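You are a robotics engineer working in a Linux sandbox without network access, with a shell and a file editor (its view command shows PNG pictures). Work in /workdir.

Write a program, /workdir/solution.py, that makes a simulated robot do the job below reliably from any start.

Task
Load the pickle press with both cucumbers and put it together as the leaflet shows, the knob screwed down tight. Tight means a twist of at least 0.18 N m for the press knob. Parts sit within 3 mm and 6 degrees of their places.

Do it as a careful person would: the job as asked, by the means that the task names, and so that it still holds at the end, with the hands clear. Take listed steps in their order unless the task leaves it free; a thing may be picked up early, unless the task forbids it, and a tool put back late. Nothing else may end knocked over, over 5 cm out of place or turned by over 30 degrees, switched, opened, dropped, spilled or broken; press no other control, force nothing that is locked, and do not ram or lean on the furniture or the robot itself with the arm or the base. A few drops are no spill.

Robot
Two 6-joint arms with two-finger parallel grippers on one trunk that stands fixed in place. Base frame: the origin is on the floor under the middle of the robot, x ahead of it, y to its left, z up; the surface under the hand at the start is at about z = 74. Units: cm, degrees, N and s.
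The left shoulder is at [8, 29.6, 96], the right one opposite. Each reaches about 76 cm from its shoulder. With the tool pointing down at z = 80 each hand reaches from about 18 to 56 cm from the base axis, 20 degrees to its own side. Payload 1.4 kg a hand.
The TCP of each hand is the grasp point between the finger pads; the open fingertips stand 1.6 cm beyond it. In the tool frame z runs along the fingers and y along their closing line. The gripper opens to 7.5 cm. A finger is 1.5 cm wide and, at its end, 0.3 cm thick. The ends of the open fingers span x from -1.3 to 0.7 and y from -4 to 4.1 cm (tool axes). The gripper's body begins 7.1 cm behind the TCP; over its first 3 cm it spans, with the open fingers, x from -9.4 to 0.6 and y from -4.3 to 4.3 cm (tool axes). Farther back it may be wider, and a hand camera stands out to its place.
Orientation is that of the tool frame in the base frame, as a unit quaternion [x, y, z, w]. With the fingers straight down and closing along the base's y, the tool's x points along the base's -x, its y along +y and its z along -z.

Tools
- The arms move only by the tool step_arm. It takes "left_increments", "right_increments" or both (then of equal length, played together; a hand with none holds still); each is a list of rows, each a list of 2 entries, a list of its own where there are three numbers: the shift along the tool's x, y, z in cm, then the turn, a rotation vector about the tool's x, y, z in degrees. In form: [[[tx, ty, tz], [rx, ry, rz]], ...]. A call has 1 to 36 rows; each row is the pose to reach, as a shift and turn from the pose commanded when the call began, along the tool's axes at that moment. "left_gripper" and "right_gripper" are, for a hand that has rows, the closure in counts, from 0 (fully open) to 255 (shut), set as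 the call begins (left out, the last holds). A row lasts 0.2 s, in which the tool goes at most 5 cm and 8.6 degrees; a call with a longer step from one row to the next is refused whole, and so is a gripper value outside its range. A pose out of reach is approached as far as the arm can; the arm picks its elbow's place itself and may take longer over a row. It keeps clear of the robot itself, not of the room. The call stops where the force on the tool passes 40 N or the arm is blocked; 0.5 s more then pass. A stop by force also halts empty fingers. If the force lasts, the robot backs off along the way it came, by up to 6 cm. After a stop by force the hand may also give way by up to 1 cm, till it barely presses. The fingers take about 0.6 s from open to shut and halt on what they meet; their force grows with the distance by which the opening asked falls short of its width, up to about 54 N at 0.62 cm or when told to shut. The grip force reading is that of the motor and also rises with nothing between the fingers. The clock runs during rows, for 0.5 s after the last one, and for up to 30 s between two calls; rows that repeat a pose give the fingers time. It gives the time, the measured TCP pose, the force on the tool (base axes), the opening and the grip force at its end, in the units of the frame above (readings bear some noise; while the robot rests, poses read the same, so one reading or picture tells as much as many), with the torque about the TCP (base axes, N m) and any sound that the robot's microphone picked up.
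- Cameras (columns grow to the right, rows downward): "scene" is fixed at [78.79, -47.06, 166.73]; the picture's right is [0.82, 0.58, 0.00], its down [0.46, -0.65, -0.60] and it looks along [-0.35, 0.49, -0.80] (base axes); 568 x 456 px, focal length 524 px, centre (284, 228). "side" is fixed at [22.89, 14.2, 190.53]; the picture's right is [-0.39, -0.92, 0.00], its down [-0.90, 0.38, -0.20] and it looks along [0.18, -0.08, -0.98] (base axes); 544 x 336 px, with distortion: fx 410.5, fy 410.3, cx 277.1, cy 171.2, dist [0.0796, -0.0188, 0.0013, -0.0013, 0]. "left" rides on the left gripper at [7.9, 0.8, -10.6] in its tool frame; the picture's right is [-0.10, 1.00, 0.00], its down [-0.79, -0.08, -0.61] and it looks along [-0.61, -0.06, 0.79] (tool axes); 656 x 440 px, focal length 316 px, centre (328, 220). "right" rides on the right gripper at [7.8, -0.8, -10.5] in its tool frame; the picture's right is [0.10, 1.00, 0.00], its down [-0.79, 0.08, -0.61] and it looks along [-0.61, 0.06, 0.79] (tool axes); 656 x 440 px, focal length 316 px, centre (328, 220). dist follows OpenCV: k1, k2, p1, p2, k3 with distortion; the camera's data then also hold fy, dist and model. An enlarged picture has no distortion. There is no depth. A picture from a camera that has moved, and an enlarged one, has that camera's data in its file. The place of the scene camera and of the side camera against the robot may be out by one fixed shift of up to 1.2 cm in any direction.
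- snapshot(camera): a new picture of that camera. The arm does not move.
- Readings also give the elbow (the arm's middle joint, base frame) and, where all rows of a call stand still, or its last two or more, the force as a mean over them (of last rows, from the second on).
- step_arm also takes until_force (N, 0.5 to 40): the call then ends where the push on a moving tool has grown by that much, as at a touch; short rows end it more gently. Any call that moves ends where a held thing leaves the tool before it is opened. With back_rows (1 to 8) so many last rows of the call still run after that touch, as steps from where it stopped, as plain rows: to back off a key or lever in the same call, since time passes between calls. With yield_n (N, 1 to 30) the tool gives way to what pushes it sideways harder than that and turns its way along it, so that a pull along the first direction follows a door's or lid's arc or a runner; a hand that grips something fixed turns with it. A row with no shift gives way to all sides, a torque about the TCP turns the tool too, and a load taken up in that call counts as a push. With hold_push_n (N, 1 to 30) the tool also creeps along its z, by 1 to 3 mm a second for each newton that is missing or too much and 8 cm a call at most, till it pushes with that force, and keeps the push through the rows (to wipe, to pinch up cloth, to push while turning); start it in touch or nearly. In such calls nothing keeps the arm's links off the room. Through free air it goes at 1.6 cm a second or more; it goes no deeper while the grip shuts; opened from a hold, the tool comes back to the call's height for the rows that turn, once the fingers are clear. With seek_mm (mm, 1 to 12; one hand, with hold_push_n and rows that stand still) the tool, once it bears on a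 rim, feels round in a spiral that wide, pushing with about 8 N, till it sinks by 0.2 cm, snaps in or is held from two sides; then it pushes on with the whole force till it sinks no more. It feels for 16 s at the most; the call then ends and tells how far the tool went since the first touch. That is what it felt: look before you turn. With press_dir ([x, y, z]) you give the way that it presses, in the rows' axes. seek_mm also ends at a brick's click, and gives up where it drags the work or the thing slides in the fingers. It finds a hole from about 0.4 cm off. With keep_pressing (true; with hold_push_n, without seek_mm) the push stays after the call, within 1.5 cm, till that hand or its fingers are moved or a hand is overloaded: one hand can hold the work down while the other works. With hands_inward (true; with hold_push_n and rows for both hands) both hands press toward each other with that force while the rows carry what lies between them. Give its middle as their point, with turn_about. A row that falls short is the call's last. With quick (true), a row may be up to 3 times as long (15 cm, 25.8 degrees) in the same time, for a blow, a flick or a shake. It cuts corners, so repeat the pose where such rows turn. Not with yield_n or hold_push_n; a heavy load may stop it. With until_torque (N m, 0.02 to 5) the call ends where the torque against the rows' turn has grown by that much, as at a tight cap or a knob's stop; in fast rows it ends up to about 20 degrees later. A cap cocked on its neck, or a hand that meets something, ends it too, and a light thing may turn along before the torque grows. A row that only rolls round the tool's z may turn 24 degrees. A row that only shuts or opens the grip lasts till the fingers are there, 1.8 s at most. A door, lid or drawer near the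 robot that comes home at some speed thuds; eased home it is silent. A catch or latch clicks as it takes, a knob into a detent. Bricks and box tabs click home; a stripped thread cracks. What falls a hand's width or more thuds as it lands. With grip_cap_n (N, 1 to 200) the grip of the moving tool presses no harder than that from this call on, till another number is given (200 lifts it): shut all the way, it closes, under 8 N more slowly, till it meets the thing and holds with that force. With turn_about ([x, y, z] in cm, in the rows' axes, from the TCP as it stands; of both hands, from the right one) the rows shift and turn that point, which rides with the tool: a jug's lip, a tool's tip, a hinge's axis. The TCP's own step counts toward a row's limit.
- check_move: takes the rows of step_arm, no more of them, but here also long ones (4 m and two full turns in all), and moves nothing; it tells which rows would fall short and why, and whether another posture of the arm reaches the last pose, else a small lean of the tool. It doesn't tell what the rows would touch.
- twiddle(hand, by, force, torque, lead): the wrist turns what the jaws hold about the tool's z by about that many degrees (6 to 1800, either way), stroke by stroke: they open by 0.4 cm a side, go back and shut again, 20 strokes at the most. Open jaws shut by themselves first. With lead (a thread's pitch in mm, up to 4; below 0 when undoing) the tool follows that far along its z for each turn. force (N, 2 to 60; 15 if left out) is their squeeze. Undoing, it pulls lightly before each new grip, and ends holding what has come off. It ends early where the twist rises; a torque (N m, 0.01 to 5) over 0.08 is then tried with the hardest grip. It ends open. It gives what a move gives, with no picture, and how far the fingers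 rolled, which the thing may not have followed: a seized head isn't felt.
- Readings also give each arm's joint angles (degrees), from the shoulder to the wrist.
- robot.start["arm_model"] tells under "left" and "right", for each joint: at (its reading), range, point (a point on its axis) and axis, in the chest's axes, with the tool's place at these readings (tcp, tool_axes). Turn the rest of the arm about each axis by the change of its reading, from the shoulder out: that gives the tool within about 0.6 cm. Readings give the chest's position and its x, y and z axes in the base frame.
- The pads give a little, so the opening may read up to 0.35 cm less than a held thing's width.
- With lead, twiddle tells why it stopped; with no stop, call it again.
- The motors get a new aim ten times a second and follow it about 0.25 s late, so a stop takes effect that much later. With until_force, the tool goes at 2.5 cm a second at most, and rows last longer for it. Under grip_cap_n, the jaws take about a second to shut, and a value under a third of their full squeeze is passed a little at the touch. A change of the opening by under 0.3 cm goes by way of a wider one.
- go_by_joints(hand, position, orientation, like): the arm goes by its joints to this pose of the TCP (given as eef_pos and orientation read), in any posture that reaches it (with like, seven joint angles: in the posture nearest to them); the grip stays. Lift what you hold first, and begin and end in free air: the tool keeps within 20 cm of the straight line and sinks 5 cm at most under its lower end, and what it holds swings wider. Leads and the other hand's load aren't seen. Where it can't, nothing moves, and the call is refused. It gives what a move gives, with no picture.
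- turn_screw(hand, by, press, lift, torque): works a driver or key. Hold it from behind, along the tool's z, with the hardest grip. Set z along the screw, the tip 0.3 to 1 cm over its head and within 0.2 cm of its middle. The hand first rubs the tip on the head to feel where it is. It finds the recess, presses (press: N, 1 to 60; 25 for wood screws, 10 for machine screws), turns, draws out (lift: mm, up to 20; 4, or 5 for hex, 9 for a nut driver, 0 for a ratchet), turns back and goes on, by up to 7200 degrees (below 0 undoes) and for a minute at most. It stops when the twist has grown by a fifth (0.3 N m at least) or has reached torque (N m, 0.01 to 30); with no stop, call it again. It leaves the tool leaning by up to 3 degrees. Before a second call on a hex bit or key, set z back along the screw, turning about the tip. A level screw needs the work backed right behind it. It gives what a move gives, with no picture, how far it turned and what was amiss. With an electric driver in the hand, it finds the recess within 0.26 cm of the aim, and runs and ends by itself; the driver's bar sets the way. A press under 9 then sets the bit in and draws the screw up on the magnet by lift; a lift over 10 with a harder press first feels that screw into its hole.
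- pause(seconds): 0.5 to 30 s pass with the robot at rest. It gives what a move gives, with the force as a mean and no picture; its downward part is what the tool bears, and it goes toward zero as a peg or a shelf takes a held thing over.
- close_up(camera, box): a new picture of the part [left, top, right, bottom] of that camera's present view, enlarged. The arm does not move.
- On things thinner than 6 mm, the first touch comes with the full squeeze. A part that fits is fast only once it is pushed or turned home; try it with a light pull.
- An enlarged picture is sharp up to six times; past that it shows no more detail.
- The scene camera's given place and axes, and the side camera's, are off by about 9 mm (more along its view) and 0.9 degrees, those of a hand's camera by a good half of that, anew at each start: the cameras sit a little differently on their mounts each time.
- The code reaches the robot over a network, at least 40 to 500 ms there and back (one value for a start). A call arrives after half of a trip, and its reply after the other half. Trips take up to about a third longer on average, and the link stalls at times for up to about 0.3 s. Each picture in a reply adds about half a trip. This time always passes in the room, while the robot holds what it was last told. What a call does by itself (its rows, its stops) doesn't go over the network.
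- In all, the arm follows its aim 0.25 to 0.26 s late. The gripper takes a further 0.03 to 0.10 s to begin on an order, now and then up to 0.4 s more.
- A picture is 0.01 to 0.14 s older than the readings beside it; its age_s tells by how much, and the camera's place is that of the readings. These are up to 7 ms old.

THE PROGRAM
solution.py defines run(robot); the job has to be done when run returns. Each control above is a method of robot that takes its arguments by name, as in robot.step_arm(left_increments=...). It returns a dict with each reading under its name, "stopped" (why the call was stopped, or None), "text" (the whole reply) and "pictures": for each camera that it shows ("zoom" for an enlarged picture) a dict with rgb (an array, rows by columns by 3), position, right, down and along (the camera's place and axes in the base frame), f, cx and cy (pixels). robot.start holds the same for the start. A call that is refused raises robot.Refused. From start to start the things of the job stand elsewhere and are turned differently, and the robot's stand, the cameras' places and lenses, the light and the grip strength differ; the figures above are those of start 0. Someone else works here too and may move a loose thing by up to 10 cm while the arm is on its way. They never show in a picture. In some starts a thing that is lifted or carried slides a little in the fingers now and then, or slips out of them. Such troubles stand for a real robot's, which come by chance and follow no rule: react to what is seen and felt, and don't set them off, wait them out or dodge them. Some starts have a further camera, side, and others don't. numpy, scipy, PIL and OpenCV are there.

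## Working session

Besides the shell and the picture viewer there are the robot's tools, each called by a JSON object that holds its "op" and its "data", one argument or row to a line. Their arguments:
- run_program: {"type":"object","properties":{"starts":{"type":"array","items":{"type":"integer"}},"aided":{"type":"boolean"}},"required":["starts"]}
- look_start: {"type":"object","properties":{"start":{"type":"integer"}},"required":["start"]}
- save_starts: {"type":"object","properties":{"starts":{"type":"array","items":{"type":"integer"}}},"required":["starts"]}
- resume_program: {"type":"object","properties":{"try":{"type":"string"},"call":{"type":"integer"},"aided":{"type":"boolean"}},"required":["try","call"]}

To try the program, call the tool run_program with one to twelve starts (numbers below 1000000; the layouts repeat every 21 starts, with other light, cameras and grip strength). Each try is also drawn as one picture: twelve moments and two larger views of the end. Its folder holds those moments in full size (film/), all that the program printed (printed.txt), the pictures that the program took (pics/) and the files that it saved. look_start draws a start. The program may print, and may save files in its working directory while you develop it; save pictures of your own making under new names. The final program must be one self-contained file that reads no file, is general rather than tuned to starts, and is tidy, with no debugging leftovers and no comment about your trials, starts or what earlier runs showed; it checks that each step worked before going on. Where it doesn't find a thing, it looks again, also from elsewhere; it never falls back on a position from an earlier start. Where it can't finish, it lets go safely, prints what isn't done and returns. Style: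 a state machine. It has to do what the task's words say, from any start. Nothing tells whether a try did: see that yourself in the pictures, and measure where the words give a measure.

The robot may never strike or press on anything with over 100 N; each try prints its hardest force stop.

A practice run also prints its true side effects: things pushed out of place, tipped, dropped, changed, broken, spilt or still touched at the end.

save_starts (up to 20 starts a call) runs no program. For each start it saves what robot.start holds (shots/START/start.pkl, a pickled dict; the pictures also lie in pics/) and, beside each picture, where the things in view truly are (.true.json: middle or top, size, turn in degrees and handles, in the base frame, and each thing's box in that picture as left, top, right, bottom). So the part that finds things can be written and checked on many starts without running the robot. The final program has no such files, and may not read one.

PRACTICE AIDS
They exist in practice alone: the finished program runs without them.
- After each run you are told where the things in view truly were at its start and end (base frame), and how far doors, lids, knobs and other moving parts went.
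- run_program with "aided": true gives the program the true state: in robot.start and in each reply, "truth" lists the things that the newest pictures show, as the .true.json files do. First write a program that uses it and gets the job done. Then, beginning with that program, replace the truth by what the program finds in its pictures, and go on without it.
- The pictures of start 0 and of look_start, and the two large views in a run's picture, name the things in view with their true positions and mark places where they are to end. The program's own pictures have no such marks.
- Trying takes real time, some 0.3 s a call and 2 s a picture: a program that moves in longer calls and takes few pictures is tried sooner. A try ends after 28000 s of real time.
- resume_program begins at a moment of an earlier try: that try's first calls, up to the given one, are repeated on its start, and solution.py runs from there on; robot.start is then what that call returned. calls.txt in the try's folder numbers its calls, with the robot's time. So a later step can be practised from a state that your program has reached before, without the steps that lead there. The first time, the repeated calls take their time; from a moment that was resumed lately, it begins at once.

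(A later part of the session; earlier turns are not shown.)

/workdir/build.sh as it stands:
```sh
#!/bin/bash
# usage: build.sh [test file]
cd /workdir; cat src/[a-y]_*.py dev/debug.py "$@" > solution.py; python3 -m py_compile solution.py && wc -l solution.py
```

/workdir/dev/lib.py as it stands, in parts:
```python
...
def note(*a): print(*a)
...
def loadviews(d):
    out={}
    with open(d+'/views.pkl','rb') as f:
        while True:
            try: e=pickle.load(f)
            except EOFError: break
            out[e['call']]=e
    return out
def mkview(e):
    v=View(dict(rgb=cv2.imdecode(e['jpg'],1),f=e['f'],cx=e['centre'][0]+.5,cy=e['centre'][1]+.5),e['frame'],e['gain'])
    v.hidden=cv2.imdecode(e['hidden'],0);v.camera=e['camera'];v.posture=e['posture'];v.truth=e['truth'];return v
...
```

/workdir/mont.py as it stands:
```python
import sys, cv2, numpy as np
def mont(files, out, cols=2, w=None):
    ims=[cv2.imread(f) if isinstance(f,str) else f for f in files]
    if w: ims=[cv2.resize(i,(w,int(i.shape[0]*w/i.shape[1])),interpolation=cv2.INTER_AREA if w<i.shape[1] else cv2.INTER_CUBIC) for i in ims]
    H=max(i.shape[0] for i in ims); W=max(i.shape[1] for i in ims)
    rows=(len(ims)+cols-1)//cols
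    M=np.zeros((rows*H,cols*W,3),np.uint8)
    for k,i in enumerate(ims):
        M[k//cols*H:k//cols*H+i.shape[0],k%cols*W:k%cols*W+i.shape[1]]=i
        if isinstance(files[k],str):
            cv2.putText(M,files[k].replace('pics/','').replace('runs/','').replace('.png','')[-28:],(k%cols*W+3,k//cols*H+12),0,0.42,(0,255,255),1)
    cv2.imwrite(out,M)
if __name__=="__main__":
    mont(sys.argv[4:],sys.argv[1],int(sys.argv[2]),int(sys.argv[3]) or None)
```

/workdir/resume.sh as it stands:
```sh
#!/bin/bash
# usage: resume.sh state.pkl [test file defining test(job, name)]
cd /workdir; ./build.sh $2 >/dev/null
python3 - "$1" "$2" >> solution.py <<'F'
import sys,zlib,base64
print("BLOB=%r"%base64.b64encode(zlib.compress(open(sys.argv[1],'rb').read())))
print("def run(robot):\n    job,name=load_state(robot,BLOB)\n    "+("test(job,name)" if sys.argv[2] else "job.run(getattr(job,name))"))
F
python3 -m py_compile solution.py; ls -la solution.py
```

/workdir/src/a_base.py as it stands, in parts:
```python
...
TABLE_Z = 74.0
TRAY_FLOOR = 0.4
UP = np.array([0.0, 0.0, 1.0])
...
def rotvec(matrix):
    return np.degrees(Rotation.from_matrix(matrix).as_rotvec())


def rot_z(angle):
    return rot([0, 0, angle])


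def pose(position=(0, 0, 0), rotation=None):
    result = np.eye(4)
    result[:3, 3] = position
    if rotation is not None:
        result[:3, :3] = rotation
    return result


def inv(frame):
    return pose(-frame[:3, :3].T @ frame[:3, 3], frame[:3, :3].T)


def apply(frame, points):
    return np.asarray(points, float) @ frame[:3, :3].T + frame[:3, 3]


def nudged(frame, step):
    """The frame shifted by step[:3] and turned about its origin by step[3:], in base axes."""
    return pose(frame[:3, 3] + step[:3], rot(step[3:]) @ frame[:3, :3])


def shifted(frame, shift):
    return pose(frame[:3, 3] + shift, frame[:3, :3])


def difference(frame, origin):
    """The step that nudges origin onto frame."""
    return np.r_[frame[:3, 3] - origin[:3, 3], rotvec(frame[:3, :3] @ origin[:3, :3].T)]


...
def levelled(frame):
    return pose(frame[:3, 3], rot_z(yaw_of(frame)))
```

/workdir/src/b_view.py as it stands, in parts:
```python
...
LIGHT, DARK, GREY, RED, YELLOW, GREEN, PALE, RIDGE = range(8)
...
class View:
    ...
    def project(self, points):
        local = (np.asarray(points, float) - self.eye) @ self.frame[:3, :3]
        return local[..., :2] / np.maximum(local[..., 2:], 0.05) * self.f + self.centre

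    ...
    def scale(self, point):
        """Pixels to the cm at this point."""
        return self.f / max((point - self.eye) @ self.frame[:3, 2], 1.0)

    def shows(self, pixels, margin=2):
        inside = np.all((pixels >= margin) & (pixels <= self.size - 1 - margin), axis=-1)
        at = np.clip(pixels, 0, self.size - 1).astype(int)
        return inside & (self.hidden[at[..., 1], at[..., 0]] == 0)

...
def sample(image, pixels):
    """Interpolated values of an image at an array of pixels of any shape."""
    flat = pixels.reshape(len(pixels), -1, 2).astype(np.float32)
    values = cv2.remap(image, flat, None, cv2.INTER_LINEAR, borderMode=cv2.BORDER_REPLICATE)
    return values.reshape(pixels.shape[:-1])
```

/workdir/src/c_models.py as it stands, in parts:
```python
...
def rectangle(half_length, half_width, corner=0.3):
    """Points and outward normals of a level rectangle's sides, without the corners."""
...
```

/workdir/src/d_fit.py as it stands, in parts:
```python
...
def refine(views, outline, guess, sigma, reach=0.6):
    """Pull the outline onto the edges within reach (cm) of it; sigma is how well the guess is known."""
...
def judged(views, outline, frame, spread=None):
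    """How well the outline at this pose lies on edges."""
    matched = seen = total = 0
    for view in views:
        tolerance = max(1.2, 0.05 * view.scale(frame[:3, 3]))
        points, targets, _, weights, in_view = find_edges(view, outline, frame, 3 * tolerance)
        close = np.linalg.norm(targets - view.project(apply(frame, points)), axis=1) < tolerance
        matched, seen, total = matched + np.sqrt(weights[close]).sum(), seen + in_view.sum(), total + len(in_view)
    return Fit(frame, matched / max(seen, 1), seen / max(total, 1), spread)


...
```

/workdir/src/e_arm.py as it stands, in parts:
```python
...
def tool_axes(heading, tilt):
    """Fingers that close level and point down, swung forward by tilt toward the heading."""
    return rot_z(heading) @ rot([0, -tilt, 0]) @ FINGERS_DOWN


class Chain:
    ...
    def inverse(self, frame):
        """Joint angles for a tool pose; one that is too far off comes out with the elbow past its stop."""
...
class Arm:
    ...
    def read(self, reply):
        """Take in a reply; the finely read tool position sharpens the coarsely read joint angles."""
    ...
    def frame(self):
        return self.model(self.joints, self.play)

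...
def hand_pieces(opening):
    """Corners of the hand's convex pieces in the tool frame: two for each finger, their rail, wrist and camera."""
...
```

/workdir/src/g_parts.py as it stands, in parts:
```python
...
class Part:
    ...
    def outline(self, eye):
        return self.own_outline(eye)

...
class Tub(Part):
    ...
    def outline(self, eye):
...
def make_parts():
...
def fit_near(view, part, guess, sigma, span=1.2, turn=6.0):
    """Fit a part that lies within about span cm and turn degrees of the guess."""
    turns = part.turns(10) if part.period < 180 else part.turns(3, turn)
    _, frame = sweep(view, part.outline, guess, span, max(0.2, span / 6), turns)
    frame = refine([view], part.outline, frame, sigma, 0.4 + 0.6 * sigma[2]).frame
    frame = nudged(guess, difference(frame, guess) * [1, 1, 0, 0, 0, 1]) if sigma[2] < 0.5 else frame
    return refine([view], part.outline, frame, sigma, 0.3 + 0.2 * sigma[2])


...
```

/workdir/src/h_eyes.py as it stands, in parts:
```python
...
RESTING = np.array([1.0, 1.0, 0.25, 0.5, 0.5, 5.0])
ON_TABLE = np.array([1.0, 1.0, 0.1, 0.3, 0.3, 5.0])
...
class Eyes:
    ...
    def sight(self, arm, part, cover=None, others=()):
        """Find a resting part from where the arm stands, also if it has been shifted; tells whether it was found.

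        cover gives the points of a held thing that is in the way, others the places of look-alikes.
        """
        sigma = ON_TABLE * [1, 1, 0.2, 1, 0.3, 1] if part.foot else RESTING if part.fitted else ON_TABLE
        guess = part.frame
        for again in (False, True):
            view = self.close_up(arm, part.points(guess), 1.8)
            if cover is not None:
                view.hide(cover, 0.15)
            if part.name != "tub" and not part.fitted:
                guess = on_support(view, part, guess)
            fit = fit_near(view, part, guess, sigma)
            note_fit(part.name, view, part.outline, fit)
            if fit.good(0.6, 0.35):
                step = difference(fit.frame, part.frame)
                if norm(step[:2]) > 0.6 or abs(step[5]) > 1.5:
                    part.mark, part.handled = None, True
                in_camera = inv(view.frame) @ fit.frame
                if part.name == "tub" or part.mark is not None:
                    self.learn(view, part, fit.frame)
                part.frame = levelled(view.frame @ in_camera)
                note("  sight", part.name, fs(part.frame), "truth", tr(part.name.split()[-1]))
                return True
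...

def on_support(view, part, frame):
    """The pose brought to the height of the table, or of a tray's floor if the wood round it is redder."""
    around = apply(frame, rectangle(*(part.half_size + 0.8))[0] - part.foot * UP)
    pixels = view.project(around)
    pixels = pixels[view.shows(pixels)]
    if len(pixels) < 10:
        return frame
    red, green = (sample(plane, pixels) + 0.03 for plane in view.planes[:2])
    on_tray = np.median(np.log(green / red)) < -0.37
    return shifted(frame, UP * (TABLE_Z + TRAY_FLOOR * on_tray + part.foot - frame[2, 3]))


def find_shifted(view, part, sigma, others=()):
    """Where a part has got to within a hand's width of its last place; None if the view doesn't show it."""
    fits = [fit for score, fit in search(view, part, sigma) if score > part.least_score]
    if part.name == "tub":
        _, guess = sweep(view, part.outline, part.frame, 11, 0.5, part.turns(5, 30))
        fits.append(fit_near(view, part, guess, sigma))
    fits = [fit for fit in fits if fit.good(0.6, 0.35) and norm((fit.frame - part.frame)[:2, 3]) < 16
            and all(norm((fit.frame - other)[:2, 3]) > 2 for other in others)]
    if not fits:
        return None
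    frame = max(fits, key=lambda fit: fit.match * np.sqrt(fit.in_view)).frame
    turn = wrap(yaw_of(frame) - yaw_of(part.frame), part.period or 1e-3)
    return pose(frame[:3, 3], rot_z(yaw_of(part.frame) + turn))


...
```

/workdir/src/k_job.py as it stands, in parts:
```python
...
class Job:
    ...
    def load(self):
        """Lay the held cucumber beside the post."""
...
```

View /workdir/runs/011_start0/v0051_001_first_cucumber.jpg

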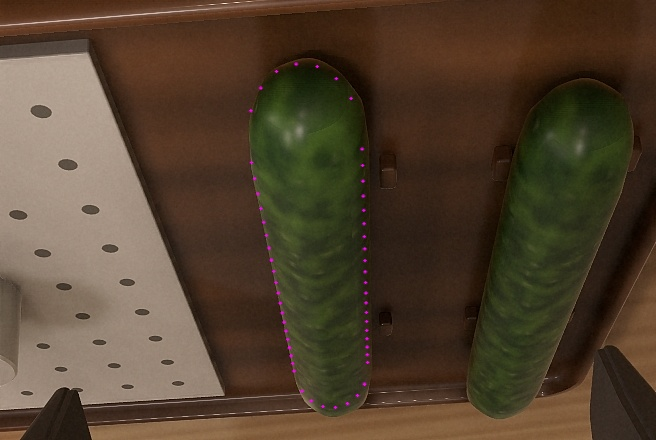

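View /workdir/start0/pics/000_scene.png

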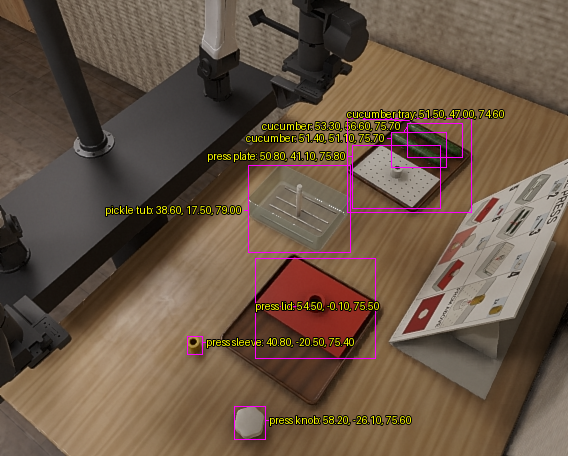

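```bash
cd /workdir && cat > tmp/a.py <<'E'
exec(open('dev/lib.py').read())
vs=loadviews('runs/011_start0')
print(vs.keys())
part=make_parts()[1]
for k,e in vs.items():
    v=mkview(e); print(k, v.gain)
    fr=pose([51.13,51.14,75.7],rot_z(-7.3))
    around = apply(fr, rectangle(*(part.half_size + 0.8))[0] - part.foot * UP)
    px=v.project(around); px=px[v.shows(px)]
    r,g,b=(sample(p,px)+0.03 for p in v.planes)
    print(np.median(np.log(g/r)),np.median(np.log(b/g)),np.median(np.log(r)), np.median(r),np.median(g))
E
./py tmp/a.py; ls shots | head -30; ls runs
```

```text
dict_keys([51, 52, 53])
51 [0.00699301 0.00694444 0.00704225]
-0.40425748 -0.37525374 -0.76790166 0.46401218 0.3359363
52 [0.00571429 0.0056391  0.00561798]
-0.39720097 -0.38855875 -0.68187284 0.50566953 0.3390073
53 [0.00571429 0.0056391  0.00561798]
-0.38969117 -0.38190594 -0.7239954 0.48481137 0.35797492
0
1
10
11
12
13
14
15
16
17
18
19
2
3
4
5
6
7
8
9
002_start0
003_start0
004_start0
004_start1
004_start12
004_start16
004_start3
004_start7
005_start0
006_start0
006_start11
006_start14
006_start4
007_start0
007_start1
007_start4
008_start0
009_start0
010_start0
011_start0
```

```bash
cd /workdir && python3 - <<'E'
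import re
p='src/d_fit.py'; s=open(p).read()
s=s.replace('''    """How well the outline at this pose lies on edges."""
    matched = seen = total = 0
    for view in views:
        tolerance = max(1.2, 0.05 * view.scale(frame[:3, 3]))
''','''    """How well the outline at this pose lies on edges; what has grown gets more slack than what was made."""
    matched = seen = total = 0
    for view in views:
        slack = 0.12 if outline(view.eye)[0, 9] == GREEN else 0.05
        tolerance = max(1.2, slack * view.scale(frame[:3, 3]))
''')
open(p,'w').write(s)
p='src/h_eyes.py'; s=open(p).read()
s=s.replace('''            if part.name != "tub" and not part.fitted:
                guess = on_support(view, part, guess)
            fit = fit_near(view, part, guess, sigma)
''','''            fit = fit_near(view, part, guess, sigma)
            if part.name != "tub" and not part.fitted:
                fit = refine([view], part.outline, on_support(view, part, fit.frame), sigma, 0.3)
''')
s=s.replace('''    """The pose brought to the height of the table, or of a tray's floor if the wood round it is redder."""''','''    """The pose slid along the line of sight onto the table, or onto a tray if the wood round it is red and dark."""''')
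s=s.replace('''    on_tray = np.median(np.log(green / red)) < -0.37
    return shifted(frame, UP * (TABLE_Z + TRAY_FLOOR * on_tray + part.foot - frame[2, 3]))
''','''    on_tray = np.median(np.log(green / red) + 0.1 * np.log(red)) < -0.39
    note("   support", part.name, np.median(np.log(green / red)).round(2), np.median(np.log(red)).round(2), on_tray)
    ray = frame[:3, 3] - view.eye
    return levelled(shifted(frame, ray / ray[2] * (TABLE_Z + TRAY_FLOOR * on_tray + part.foot - frame[2, 3])))
''')
open(p,'w').write(s)
E
./resume.sh runs/007_start0/s0048_choose_step.pkl
```

```text
-rw-r--r-- 1 agent agent 103452 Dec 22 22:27 solution.py
```

{"op": "resume_program", "data": {
  "try": "runs/007_start0",
  "call": 48,
  "aided": true
}}

```text
start 0: the program ran to its end; ended at 110 s after 6 calls; force stops 0; side effects: none; picture: runs/012_start0/film.png
truly, at the start (base frame, cm): pickle tub middle [38.6, 17.5, 79.0], turned -178.0 degrees; cucumber middle [53.3, 56.6, 75.7], turned -7.0 degrees; cucumber middle [51.4, 51.1, 75.7], turned -7.0 degrees; press plate middle [50.8, 41.1, 75.8], turned -7.0 degrees; press sleeve middle [40.8, -20.5, 75.4], turned -26.0 degrees; press lid middle [54.5, -0.1, 75.5], turned 0.0 degrees; press knob middle [58.2, -26.1, 75.6], turned 114.0 degrees; cucumber tray middle [51.5, 47.0, 74.6], turned -97.0 degrees
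truly, at the end (base frame, cm): pickle tub middle [38.6, 17.5, 79.0], turned -178.0 degrees; cucumber middle [53.3, 56.6, 75.7], turned -7.0 degrees; cucumber middle [51.4, 51.1, 75.7], turned -7.0 degrees; press plate middle [50.8, 41.1, 75.8], turned -7.0 degrees; press sleeve middle [40.8, -20.5, 75.4], turned -26.0 degrees; press lid middle [54.5, -0.1, 75.5], turned 0.0 degrees; press knob middle [58.2, -26.1, 75.6], turned 114.0 degrees; cucumber tray middle [51.5, 47.0, 74.6], turned -97.0 degrees
trouble: the first cucumber is not where it was
```

```bash
cd /workdir && cat runs/012_start0/notes.txt | tail -30; ./py mont.py tmp/m.png 2 656 runs/012_start0/v*.jpg
```

```text
48 0s STATE choose_step None None
48 0s STATE approach first cucumber None
48 0s   plan left tilt 35 [-3.5  0.   3.6] False
51 105s    support first cucumber -0.37 -0.78 True
51 105s   fit first cucumber [50.59 51.28 75.71] y-7.4 l0.0 m0.93 v1.00 [0.03 0.01 0.02 0.3  0.09 0.1 ]
51 105s   sight first cucumber [50.59 51.28 75.71] y-7.4 l0.0 truth [([53.3, 56.6, 75.7], -7.0, 11, 74.1), ([51.4, 51.1, 75.7], -7.0, 11, 74.1)]
53 110s    support first cucumber -0.32 -0.45 False
53 110s   fit first cucumber [51.51 51.15 75.3 ] y-8.6 l0.0 m0.56 v1.00 [0.05 0.01 0.02 0.3  0.09 0.14]
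54 110s TROUBLE the first cucumber is not where it was
```

View /workdir/tmp/m.png

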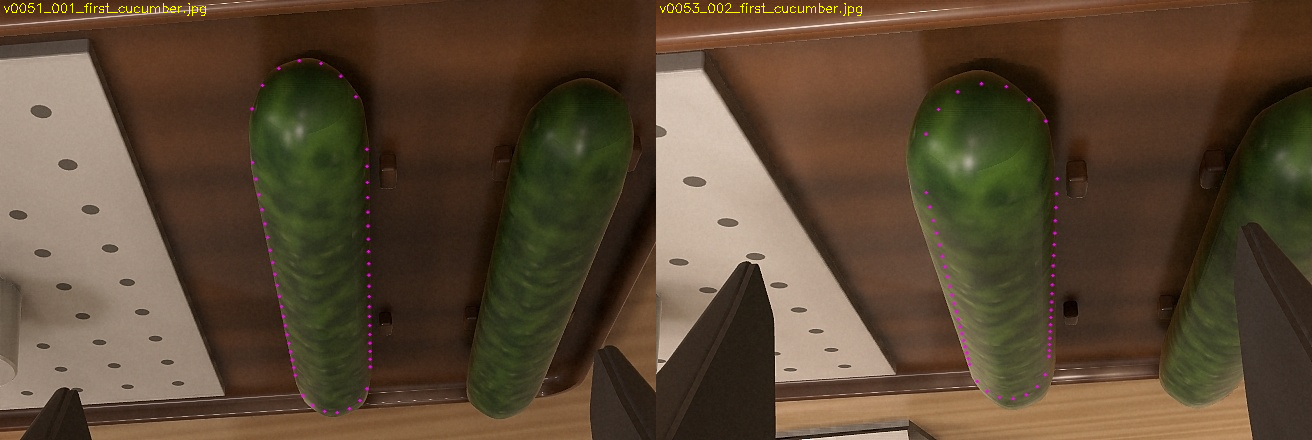

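```bash
cd /workdir && cat dev/lay.py; cat > tmp/a.py <<'E'
import json,glob
for s in range(20):
    T={}
    for f in glob.glob(f'shots/{s}/pics/*.true.json'):
        d=json.load(open(f))
        for t in (d if isinstance(d,list) else d.get('things',d)):
            T[(t['name'],tuple(t['centre']))]=t
    print(s,[(k[0].split()[-1][:4],t['foot_top_z'][0],t['size'][0]) for k,t in sorted(T.items()) if 'tray' not in k[0] and 'tub' not in k[0]])
print(t)
E
./py tmp/a.py
```

```text
import json,glob,numpy as np,pickle
def layout(s):
    T={}
    for f in glob.glob(f'/workdir/shots/{s}/pics/*.true.json'):
        for t in json.load(open(f))['things']:
            n=t['name'] if 'tray' in t['name'] else t['name'].split()[-1]
            if n=='cucumber': T.setdefault('cucumbers',{})[tuple(t['centre'])]=t
            else: T[n]=t
    T['cucumbers']=list(T.get('cucumbers',{}).values())
    return T
if __name__=='__main__':
  for s in range(20):
    T=layout(s)
    st=pickle.load(open(f'/workdir/shots/{s}/start.pkl','rb'))
    def f(t):
        x,y,z=t['centre'];return f"({x:.0f},{y:.0f},{(t['yaw']+90)%180-90:.0f}|L{np.hypot(x-6,y-30):.0f} R{np.hypot(x-6,y+30):.0f})"
    print(s,' '.join(n[:4]+f(T[n]) for n in('tub','plate','sleeve','lid','knob') if n in T),' '.join('cu'+f(t) for t in T['cucumbers']), [k for k in T if k not in('tub','plate','sleeve','lid','knob','cucumbers','cucumber tray','oak tray')],[ (T[k]['centre'][:2],T[k]['yaw']) for k in T if 'leaf' in k])
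0 [('cucu', 74.1, 15.6), ('cucu', 74.1, 15.6), ('knob', 74.0, 5.0), ('lid', 74.4, 19.4), ('plat', 74.4, 17.4), ('slee', 74.0, 2.4)]
1 [('cucu', 74.1, 15.6), ('cucu', 74.1, 15.6), ('knob', 74.4, 5.0), ('lid', 74.4, 19.4), ('plat', 74.4, 17.4), ('slee', 74.0, 2.4)]
2 [('cucu', 74.1, 15.6), ('cucu', 74.1, 15.6), ('knob', 74.0, 5.0), ('lid', 74.4, 19.4), ('plat', 74.4, 17.4), ('slee', 74.0, 2.4)]
3 [('cucu', 74.1, 15.6), ('cucu', 74.1, 15.6), ('knob', 74.0, 5.0), ('lid', 74.4, 19.4), ('plat', 74.4, 17.4), ('slee', 74.4, 2.4)]
4 [('cucu', 74.1, 15.6), ('cucu', 74.1, 15.6), ('knob', 74.0, 5.0), ('lid', 74.4, 19.4), ('plat', 74.4, 17.4), ('slee', 74.4, 2.4)]
5 [('cucu', 74.1, 15.6), ('cucu', 74.1, 15.6), ('knob', 74.0, 5.0), ('lid', 74.4, 19.4), ('plat', 74.4, 17.4), ('slee', 74.0, 2.4)]
6 [('cucu', 74.1, 15.6), ('cucu', 74.1, 15.6), ('knob', 74.0, 5.0), ('lid', 74.4, 19.4), ('plat', 74.4, 17.4), ('slee', 74.0, 2.4)]
7 [('cucu', 74.1, 15.6), ('cucu', 74.1, 15.6), ('knob', 74.0, 5.0), ('lid', 74.4, 19.4), ('plat', 74.4, 17.4), ('slee', 74.0, 2.4)]
8 [('cucu', 74.1, 15.6), ('cucu', 74.1, 15.6), ('knob', 74.4, 5.0), ('lid', 74.4, 19.4), ('plat', 74.4, 17.4), ('slee', 74.0, 2.4)]
9 [('cucu', 74.1, 15.6), ('cucu', 74.1, 15.6), ('knob', 74.4, 5.0), ('lid', 74.4, 19.4), ('plat', 74.4, 17.4), ('slee', 74.0, 2.4)]
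10 [('cucu', 74.1, 15.6), ('cucu', 74.1, 15.6), ('knob', 74.0, 5.0), ('lid', 74.4, 19.4), ('plat', 74.4, 17.4), ('slee', 74.0, 2.4)]
11 [('cucu', 74.1, 15.6), ('cucu', 74.1, 15.6), ('knob', 74.0, 5.0), ('lid', 74.4, 19.4), ('plat', 74.4, 17.4), ('slee', 74.0, 2.4)]
12 [('cucu', 74.1, 15.6), ('cucu', 74.1, 15.6), ('knob', 74.0, 5.0), ('lid', 74.4, 19.4), ('plat', 74.4, 17.4), ('slee', 74.0, 2.4)]
13 [('cucu', 74.1, 15.6), ('cucu', 74.1, 15.6), ('knob', 74.0, 5.0), ('lid', 74.4, 19.4), ('plat', 74.4, 17.4), ('slee', 74.4, 2.4)]
14 [('cucu', 74.1, 15.6), ('cucu', 74.1, 15.6), ('knob', 74.0, 5.0), ('lid', 74.4, 19.4), ('plat', 74.4, 17.4), ('slee', 74.0, 2.4)]
15 [('cucu', 74.1, 15.6), ('cucu', 74.1, 15.6), ('knob', 74.0, 5.0), ('lid', 74.4, 19.4), ('plat', 74.4, 17.4), ('slee', 74.4, 2.4)]
16 [('cucu', 74.1, 15.6), ('cucu', 74.1, 15.6), ('knob', 74.0, 5.0), ('lid', 74.4, 19.4), ('plat', 74.4, 17.4), ('slee', 74.0, 2.4)]
17 [('cucu', 74.1, 15.6), ('cucu', 74.1, 15.6), ('knob', 74.0, 5.0), ('lid', 74.4, 19.4), ('plat', 74.4, 17.4), ('slee', 74.4, 2.4)]
18 [('cucu', 74.1, 15.6), ('cucu', 74.1, 15.6), ('knob', 74.0, 5.0), ('lid', 74.4, 19.4), ('plat', 74.4, 17.4), ('slee', 74.0, 2.4)]
19 [('cucu', 74.1, 15.6), ('cucu', 74.1, 15.6), ('knob', 74.0, 5.0), ('lid', 74.4, 19.4), ('plat', 74.4, 17.4), ('slee', 74.0, 2.4)]
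{'name': 'oak tray', 'centre': [53.6, -14.9, 74.6], 'size': [25.0, 22.0, 1.2], 'yaw': -87.0, 'tilt': 0, 'foot_top_z': [74.0, 75.2], 'box': [0, 167, 179, 313]}
```

```bash
cd /workdir && python3 - <<'E'
import re
p='src/h_eyes.py'; s=open(p).read()
s=s.replace('''            if part.name != "tub" and not part.fitted:
                fit = refine([view], part.outline, on_support(view, part, fit.frame), sigma, 0.3)
''','')
a=s.index('def on_support'); b=s.index('def find_shifted')
s=s[:a]+s[b:]
s=s.replace("sigma = ON_TABLE * [1, 1, 0.2, 1, 0.3, 1] if part.foot else RESTING if part.fitted else ON_TABLE","sigma = ON_TABLE if part.name == \"tub\" else RESTING")
open(p,'w').write(s)
p='src/g_parts.py'; s=open(p).read()
s=s.replace("    frame = nudged(guess, difference(frame, guess) * [1, 1, 0, 0, 0, 1]) if sigma[2] < 0.5 else frame\n","    frame = nudged(guess, difference(frame, guess) * [1, 1, sigma[2] > 0.2, 0, 0, 1]) if sigma[2] < 0.5 else frame\n")
open(p,'w').write(s)
E
./resume.sh runs/007_start0/s0048_choose_step.pkl
```

```text
-rw-r--r-- 1 agent agent 102499 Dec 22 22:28 solution.py
```

{"op": "resume_program", "data": {
  "try": "runs/007_start0",
  "call": 48,
  "aided": true
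}}

```text
start 0: the program ran to its end; ended at 152 s after 28 calls; force stops 0; side effects: none; picture: runs/013_start0/film.png
truly, at the start (base frame, cm): pickle tub middle [38.6, 17.5, 79.0], turned -178.0 degrees; cucumber middle [53.3, 56.6, 75.7], turned -7.0 degrees; cucumber middle [51.4, 51.1, 75.7], turned -7.0 degrees; press plate middle [50.8, 41.1, 75.8], turned -7.0 degrees; press sleeve middle [40.8, -20.5, 75.4], turned -26.0 degrees; press lid middle [54.5, -0.1, 75.5], turned 0.0 degrees; press knob middle [58.2, -26.1, 75.6], turned 114.0 degrees; cucumber tray middle [51.5, 47.0, 74.6], turned -97.0 degrees
truly, at the end (base frame, cm): pickle tub middle [38.6, 17.5, 79.0], turned -178.0 degrees; cucumber middle [53.3, 56.6, 75.7], turned -7.0 degrees; cucumber middle [39.4, 20.7, 75.7], turned 2.0 degrees; press plate middle [50.8, 41.1, 75.8], turned -7.0 degrees; press sleeve middle [40.8, -20.5, 75.4], turned -26.0 degrees; press lid middle [54.5, -0.1, 75.5], turned 0.0 degrees; press knob middle [58.2, -26.1, 75.6], turned 114.0 degrees; oak tray middle [54.5, -4.7, 74.6], turned -90.0 degrees; cucumber tray middle [51.5, 47.0, 74.6], turned -97.0 degrees
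trouble: the left arm stopped short (out of reach)
```

```bash
cd /workdir && cat > last.sh <<'E'
#!/bin/bash
ls -d /workdir/runs/* | tail -1
E
chmod +x last.sh; cut -c1-230 $(./last.sh)/notes.txt | tail -70
```

```text
48 0s STATE choose_step None None
48 0s STATE approach first cucumber None
48 0s   plan left tilt 35 [-3.5  0.   3.6] False
51 105s   fit first cucumber [50.3  51.32 75.99] y-7.3 l0.2 m0.94 v1.00 [0.08 0.02 0.05 0.5  0.23 0.09]
51 105s   sight first cucumber [50.3  51.32 75.99] y-7.3 l0.0 truth [([53.3, 56.6, 75.7], -7.0, 11, 74.1), ([51.4, 51.1, 75.7], -7.0, 11, 74.1)]
53 110s   fit first cucumber [50.32 51.33 75.94] y-7.2 l0.1 m0.93 v1.00 [0.06 0.01 0.03 0.5  0.19 0.09]
53 110s   sight first cucumber [50.32 51.33 75.94] y-7.2 l0.0 truth [([53.3, 56.6, 75.7], -7.0, 11, 74.1), ([51.4, 51.1, 75.7], -7.0, 11, 74.1)]
53 110s STATE grasp first cucumber left
55 113s    trim [-0.09 -0.28 -0.26 -0.45] [ 0.25 -0.64 -0.16]
56 115s    trim [-0.12 -0.26 -0.33 -0.39] [ 0.19 -0.53 -0.16]
57 117s    trim [-0.16 -0.18 -0.36 -0.15] [ 0.18 -0.22 -0.06]
57 117s   grasp miss [0.16 0.18 0.36]
58 120s   gripped 2.48 19.8
61 124s   fit held first cucumber [49.75 51.38 88.96] y-7.1 l2.4 m0.86 v0.72 [0.1  0.02 0.04 1.48 0.34 0.12]
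61 124s   in hand [-0.11  0.04 -0.02  0.32  0.57 -0.02] truth [([53.3, 56.6, 75.7], -7.0, 11, 74.1), ([50.8, 51.2, 88.6], -7.0, 12, 86.8)]
61 124s STATE load first cucumber left
63 129s   fit tub [37.98 17.6  74.08] y1.5 l0.1 m0.83 v0.73 [0.04 0.01 0.02 0.13 0.13 0.12]
63 129s    learn left tub [-0.03  0.06  0.08  0.05 -0.12 -0.06] [0.04 0.01 0.02 0.15 0.15 0.13]
63 129s   sight tub [37.98 17.57 74.05] y1.5 l0.0 truth [([38.6, 17.5, 79.0], -178.0, 0, 74.0)]
65 132s   fit held first cucumber [37.5  20.83 81.48] y1.5 l9.9 m0.89 v0.72 [0.09 0.01 0.04 1.49 0.24 0.11]
65 132s   in hand [-0.04 -0.03  0.06 -0.02 -0.19  0.05] truth [([53.3, 56.6, 75.7], -7.0, 11, 74.1), ([38.7, 20.8, 81.3], 1.0, 21, 79.6)]
66 132s   fit tub [38.   17.53 74.02] y1.5 l0.1 m0.82 v0.72 [0.03 0.01 0.02 0.15 0.11 0.12]
66 132s    learn left tub [ 0.01 -0.01  0.02  0.03  0.03 -0.06] [0.03 0.01 0.02 0.17 0.12 0.12]
66 132s   sight tub [37.99 17.54 74.01] y1.5 l0.0 truth [([38.6, 17.5, 79.0], -178.0, 0, 74.0)]
67 136s   low [-0.21  3.34  1.88] y0.4 l10.2 ['[-16.06 -38.56   1.7 ] y171.0 l0.0 t11', '[-0.41 -3.29  1.7 ] y180.0 l0.0 t21'] [([38.6, 17.5, 79.0], -178.0, 0, 74.0)]
67 136s    trim [ 0.21 -0.14 -0.33 -0.39] [-1.66 -0.08 -0.44]
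68 138s    trim [-0.42  0.16 -0.69 -0.41] [ 0.1  -0.26 -0.35]
69 140s    trim [-0.36  0.37 -0.64 -0.09] [ 0.06  0.37 -0.37]
70 142s    trim [-0.38  0.29 -0.67 -0.21] [ 0.05  0.12 -0.36]
71 145s   down [0.25 2.95 1.86] y0.1 l9.7 ['[-16.06 -38.56   1.7 ] y171.0 l0.0 t11', '[-0.8  -2.97  1.7 ] y180.0 l0.0 t21'] [([38.6, 17.5, 79.0], -178.0, 0, 74.0)]
71 145s   before release [38.16 20.5  75.87] y1.6 l9.7 [([53.3, 56.6, 75.7], -7.0, 11, 74.1), ([39.3, 20.5, 75.7], 2.0, 21, 74.0)] tub [([38.6, 17.5, 79.0], -178.0, 0, 74.0)]
74 150s STOP None ["left hand out of reach, approached as far as the arm can: row 1 (row 1: the arm would meet the robot's body; short by 1.4 cm and 0.0 degrees)"]
76 152s TROUBLE the left arm stopped short (out of reach)
```

View /workdir/runs/013_start0/film.png

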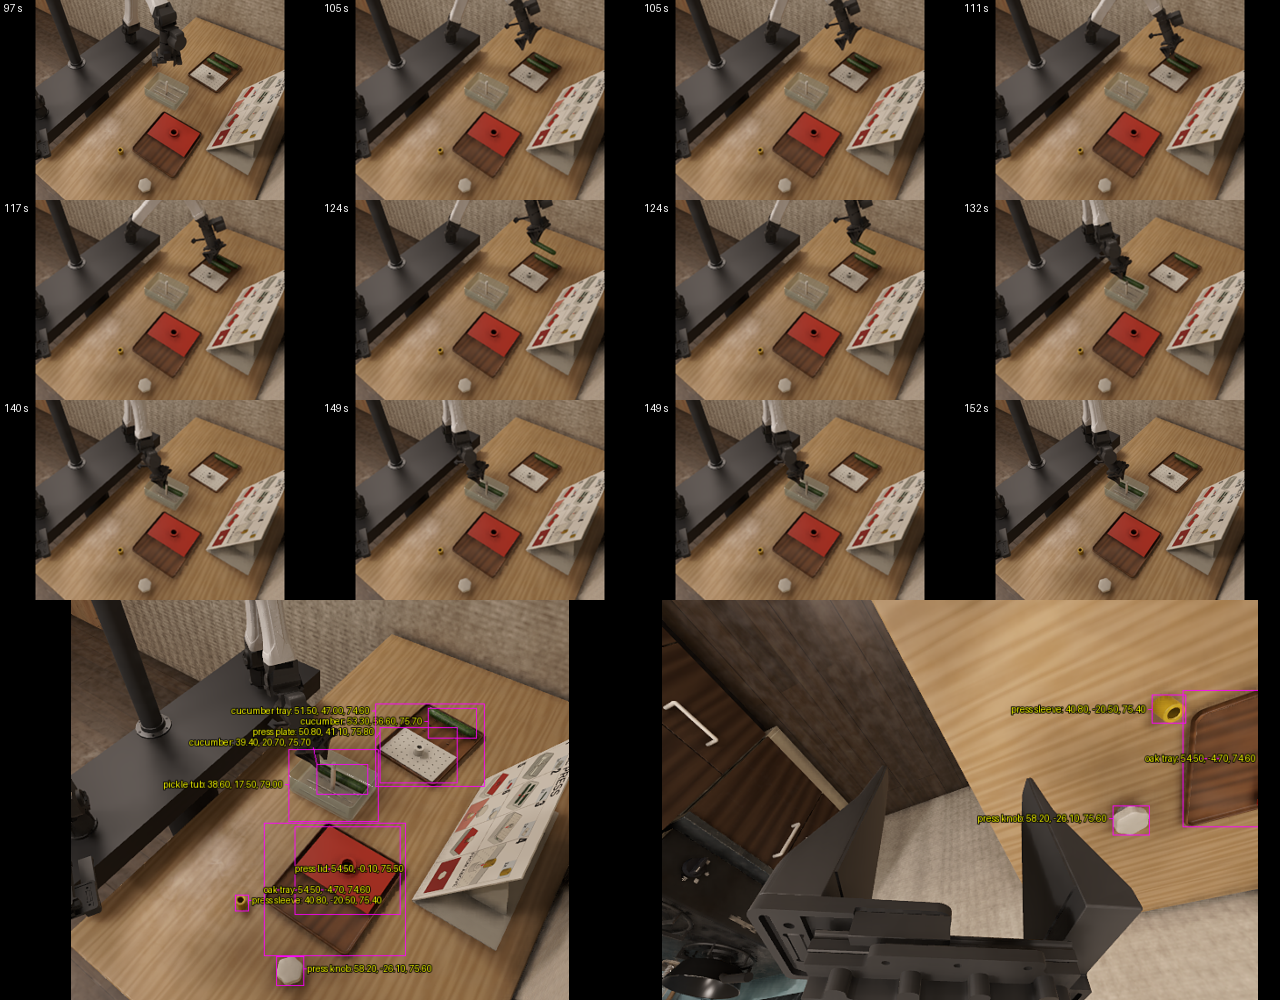

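```bash
cd /workdir && tail -8 runs/013_start0/calls.txt | cut -c1-600
```

```text
69 140.4 s step_arm
70 142.4 s step_arm
71 144.6 s step_arm
72 147.4 s step_arm
73 149.4 s step_arm
74 150.2 s step_arm
75 151.2 s pause
76 152.0 s go_by_joints
```

```bash
cd /workdir && cat > dev/t4.py <<'E'

def test(job, name):
    import re
    robot = job.link.robot
    arm = job.arms[0]
    def ok(frames):
        steps = [inv(arm.command) @ f for f in frames]
        rows = [[s[:3, 3].tolist(), rotvec(s[:3, :3]).tolist()] for s in steps]
        return robot.check_move(left_increments=rows)
    for tilt, y in ((35, 10), (0, 10), (15, 5)):
        for z in (76, 79, 82, 85, 88, 91):
            xs = np.arange(42, 18, -0.7)
            r = ok([pose([x, y, z], tool_axes(0, tilt)) for x in xs])
            m = re.findall(r"row (\d+): ([^;)]*)", r["text"])
            if z == 76 and tilt == 35: note(r["text"][:1500], list(r))
            if m:
                k = int(m[0][0]) - 1
                f = pose([xs[k], y, z], tool_axes(0, tilt))
                cam = apply(f, hand_pieces(7.5)[-1])
                note(tilt, y, z, "x", xs[k].round(1), m[0][1], "cam minx", cam[cam[:, 0].argmin()].round(1), "minz", cam[cam[:, 2].argmin()].round(1), arm.chain.inverse(f).round(0))
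            else: note(tilt, y, z, "free", r["text"][:100])
E
./resume.sh runs/007_start0/s0048_choose_step.pkl dev/t4.py
```

```text
-rw-r--r-- 1 agent agent 103527 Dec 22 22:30 solution.py
```

{"op": "resume_program", "data": {
  "try": "runs/007_start0",
  "call": 48,
  "aided": true
}}

```text
start 0: the program ran to its end; ended at 99 s after 18 calls; force stops 0; side effects: none; picture: runs/014_start0/film.png
truly, at the start (base frame, cm): pickle tub middle [38.6, 17.5, 79.0], turned -178.0 degrees; cucumber middle [53.3, 56.6, 75.7], turned -7.0 degrees; cucumber middle [51.4, 51.1, 75.7], turned -7.0 degrees; press plate middle [50.8, 41.1, 75.8], turned -7.0 degrees; press sleeve middle [40.8, -20.5, 75.4], turned -26.0 degrees; press lid middle [54.5, -0.1, 75.5], turned 0.0 degrees; press knob middle [58.2, -26.1, 75.6], turned 114.0 degrees; cucumber tray middle [51.5, 47.0, 74.6], turned -97.0 degrees
truly, at the end (base frame, cm): pickle tub middle [38.6, 17.5, 79.0], turned -178.0 degrees; cucumber middle [53.3, 56.6, 75.7], turned -7.0 degrees; cucumber middle [51.4, 51.1, 75.7], turned -7.0 degrees; press plate middle [50.8, 41.1, 75.8], turned -7.0 degrees; press sleeve middle [40.8, -20.5, 75.4], turned -26.0 degrees; press lid middle [54.5, -0.1, 75.5], turned 0.0 degrees; press knob middle [58.2, -26.1, 75.6], turned 114.0 degrees; oak tray middle [54.5, -4.7, 74.6], turned -90.0 degrees; cucumber tray middle [51.5, 47.0, 74.6], turned -97.0 degrees; pickle press leaflet middle [79.5, 22.6, 87.3], turned -89.0 degrees
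```

```bash
cd /workdir && cut -c1-700 $(./last.sh)/notes.txt | tail -40
```

```text
48 0s left hand would fall short: row 16, 17, 18, 19, 20, 21, 22, 23, 24, 25, 26, 27, 28, 29, 30, 31, 32, 33, 34, 35 (row 16: the arm would meet the robot's body; short by 0.3 cm and 0.0 degrees; no clear posture reaches the last pose from here) ['stopped', 'text', 'left hand would fall short', 'truth', 'pictures']
48 0s 35 10 76 x 31.5 the arm would meet the robot's body cam minx [16.4 12.1 79.8] minz [18.5 12.1 79. ] [ 46.  22. 141.  -9. 114.  40.]
48 0s 35 10 79 x 31.5 the arm would meet the robot's body cam minx [16.4 12.1 82.8] minz [18.5 12.1 82. ] [ 46.  15. 140.  -1. 114.  40.]
48 0s 35 10 82 x 30.1 the arm would meet the robot's body cam minx [15.  12.1 85.8] minz [17.1 12.1 85. ] [ 48.   8. 140.   8. 115.  42.]
48 0s 35 10 85 free every row is in reach
48 0s 35 10 88 free every row is in reach
48 0s 35 10 91 free every row is in reach
48 0s 0 10 76 free every row is in reach
48 0s 0 10 79 free every row is in reach
48 0s 0 10 82 free every row is in reach
48 0s 0 10 85 free every row is in reach
48 0s 0 10 88 free every row is in reach
48 0s 0 10 91 free every row is in reach
48 0s 15 5 76 x 28.7 the arm would meet the robot's body cam minx [15.8  7.1 84.8] minz [17.5  7.1 83.3] [ 48.  30. 121.  19. 101.  47.]
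48 0s 15 5 79 x 18.2 the arm would meet the robot's body cam minx [ 5.3  7.1 87.8] minz [ 7.   7.1 86.3] [ 64.  16. 133.  24. 103.  63.]
48 0s 15 5 82 free every row is in reach
48 0s 15 5 85 free every row is in reach
48 0s 15 5 88 free every row is in reach
48 0s 15 5 91 free every row is in reach
```

```bash
cd /workdir && cat > tmp/a.py <<'E'
exec(open('dev/lib.py').read())
import glob
ims=[]
for d,k in (('runs/013_start0',53),('runs/013_start0',65)):
    v=mkview(loadviews(d)[k]); ims.append(cv2.resize(np.clip(v.rgb[:,:,::-1]*1.6,0,255).astype(np.uint8),None,fx=1.2,fy=1.2,interpolation=cv2.INTER_CUBIC))
cv2.imwrite('tmp/m.png',np.hstack(ims))
E
./py tmp/a.py; ls runs/00[789]*/v*cucumber* runs/010*/v*cucumber*
```

```text
runs/007_start0/v0051_023_first_cucumber.jpg
runs/007_start0/v0053_024_first_cucumber.jpg
runs/007_start4/v0070_024_first_cucumber.jpg
runs/007_start4/v0072_025_first_cucumber.jpg
runs/008_start0/v0051_001_first_cucumber.jpg
runs/008_start0/v0053_002_first_cucumber.jpg
runs/008_start0/v0061_003_held_first_cucumber.jpg
runs/008_start0/v0065_005_held_first_cucumber.jpg
runs/008_start0/v0078_008_first_cucumber.jpg
runs/008_start0/v0080_009_first_cucumber.jpgls: cannot access 'runs/010*/v*cucumber*': No such file or directory
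```

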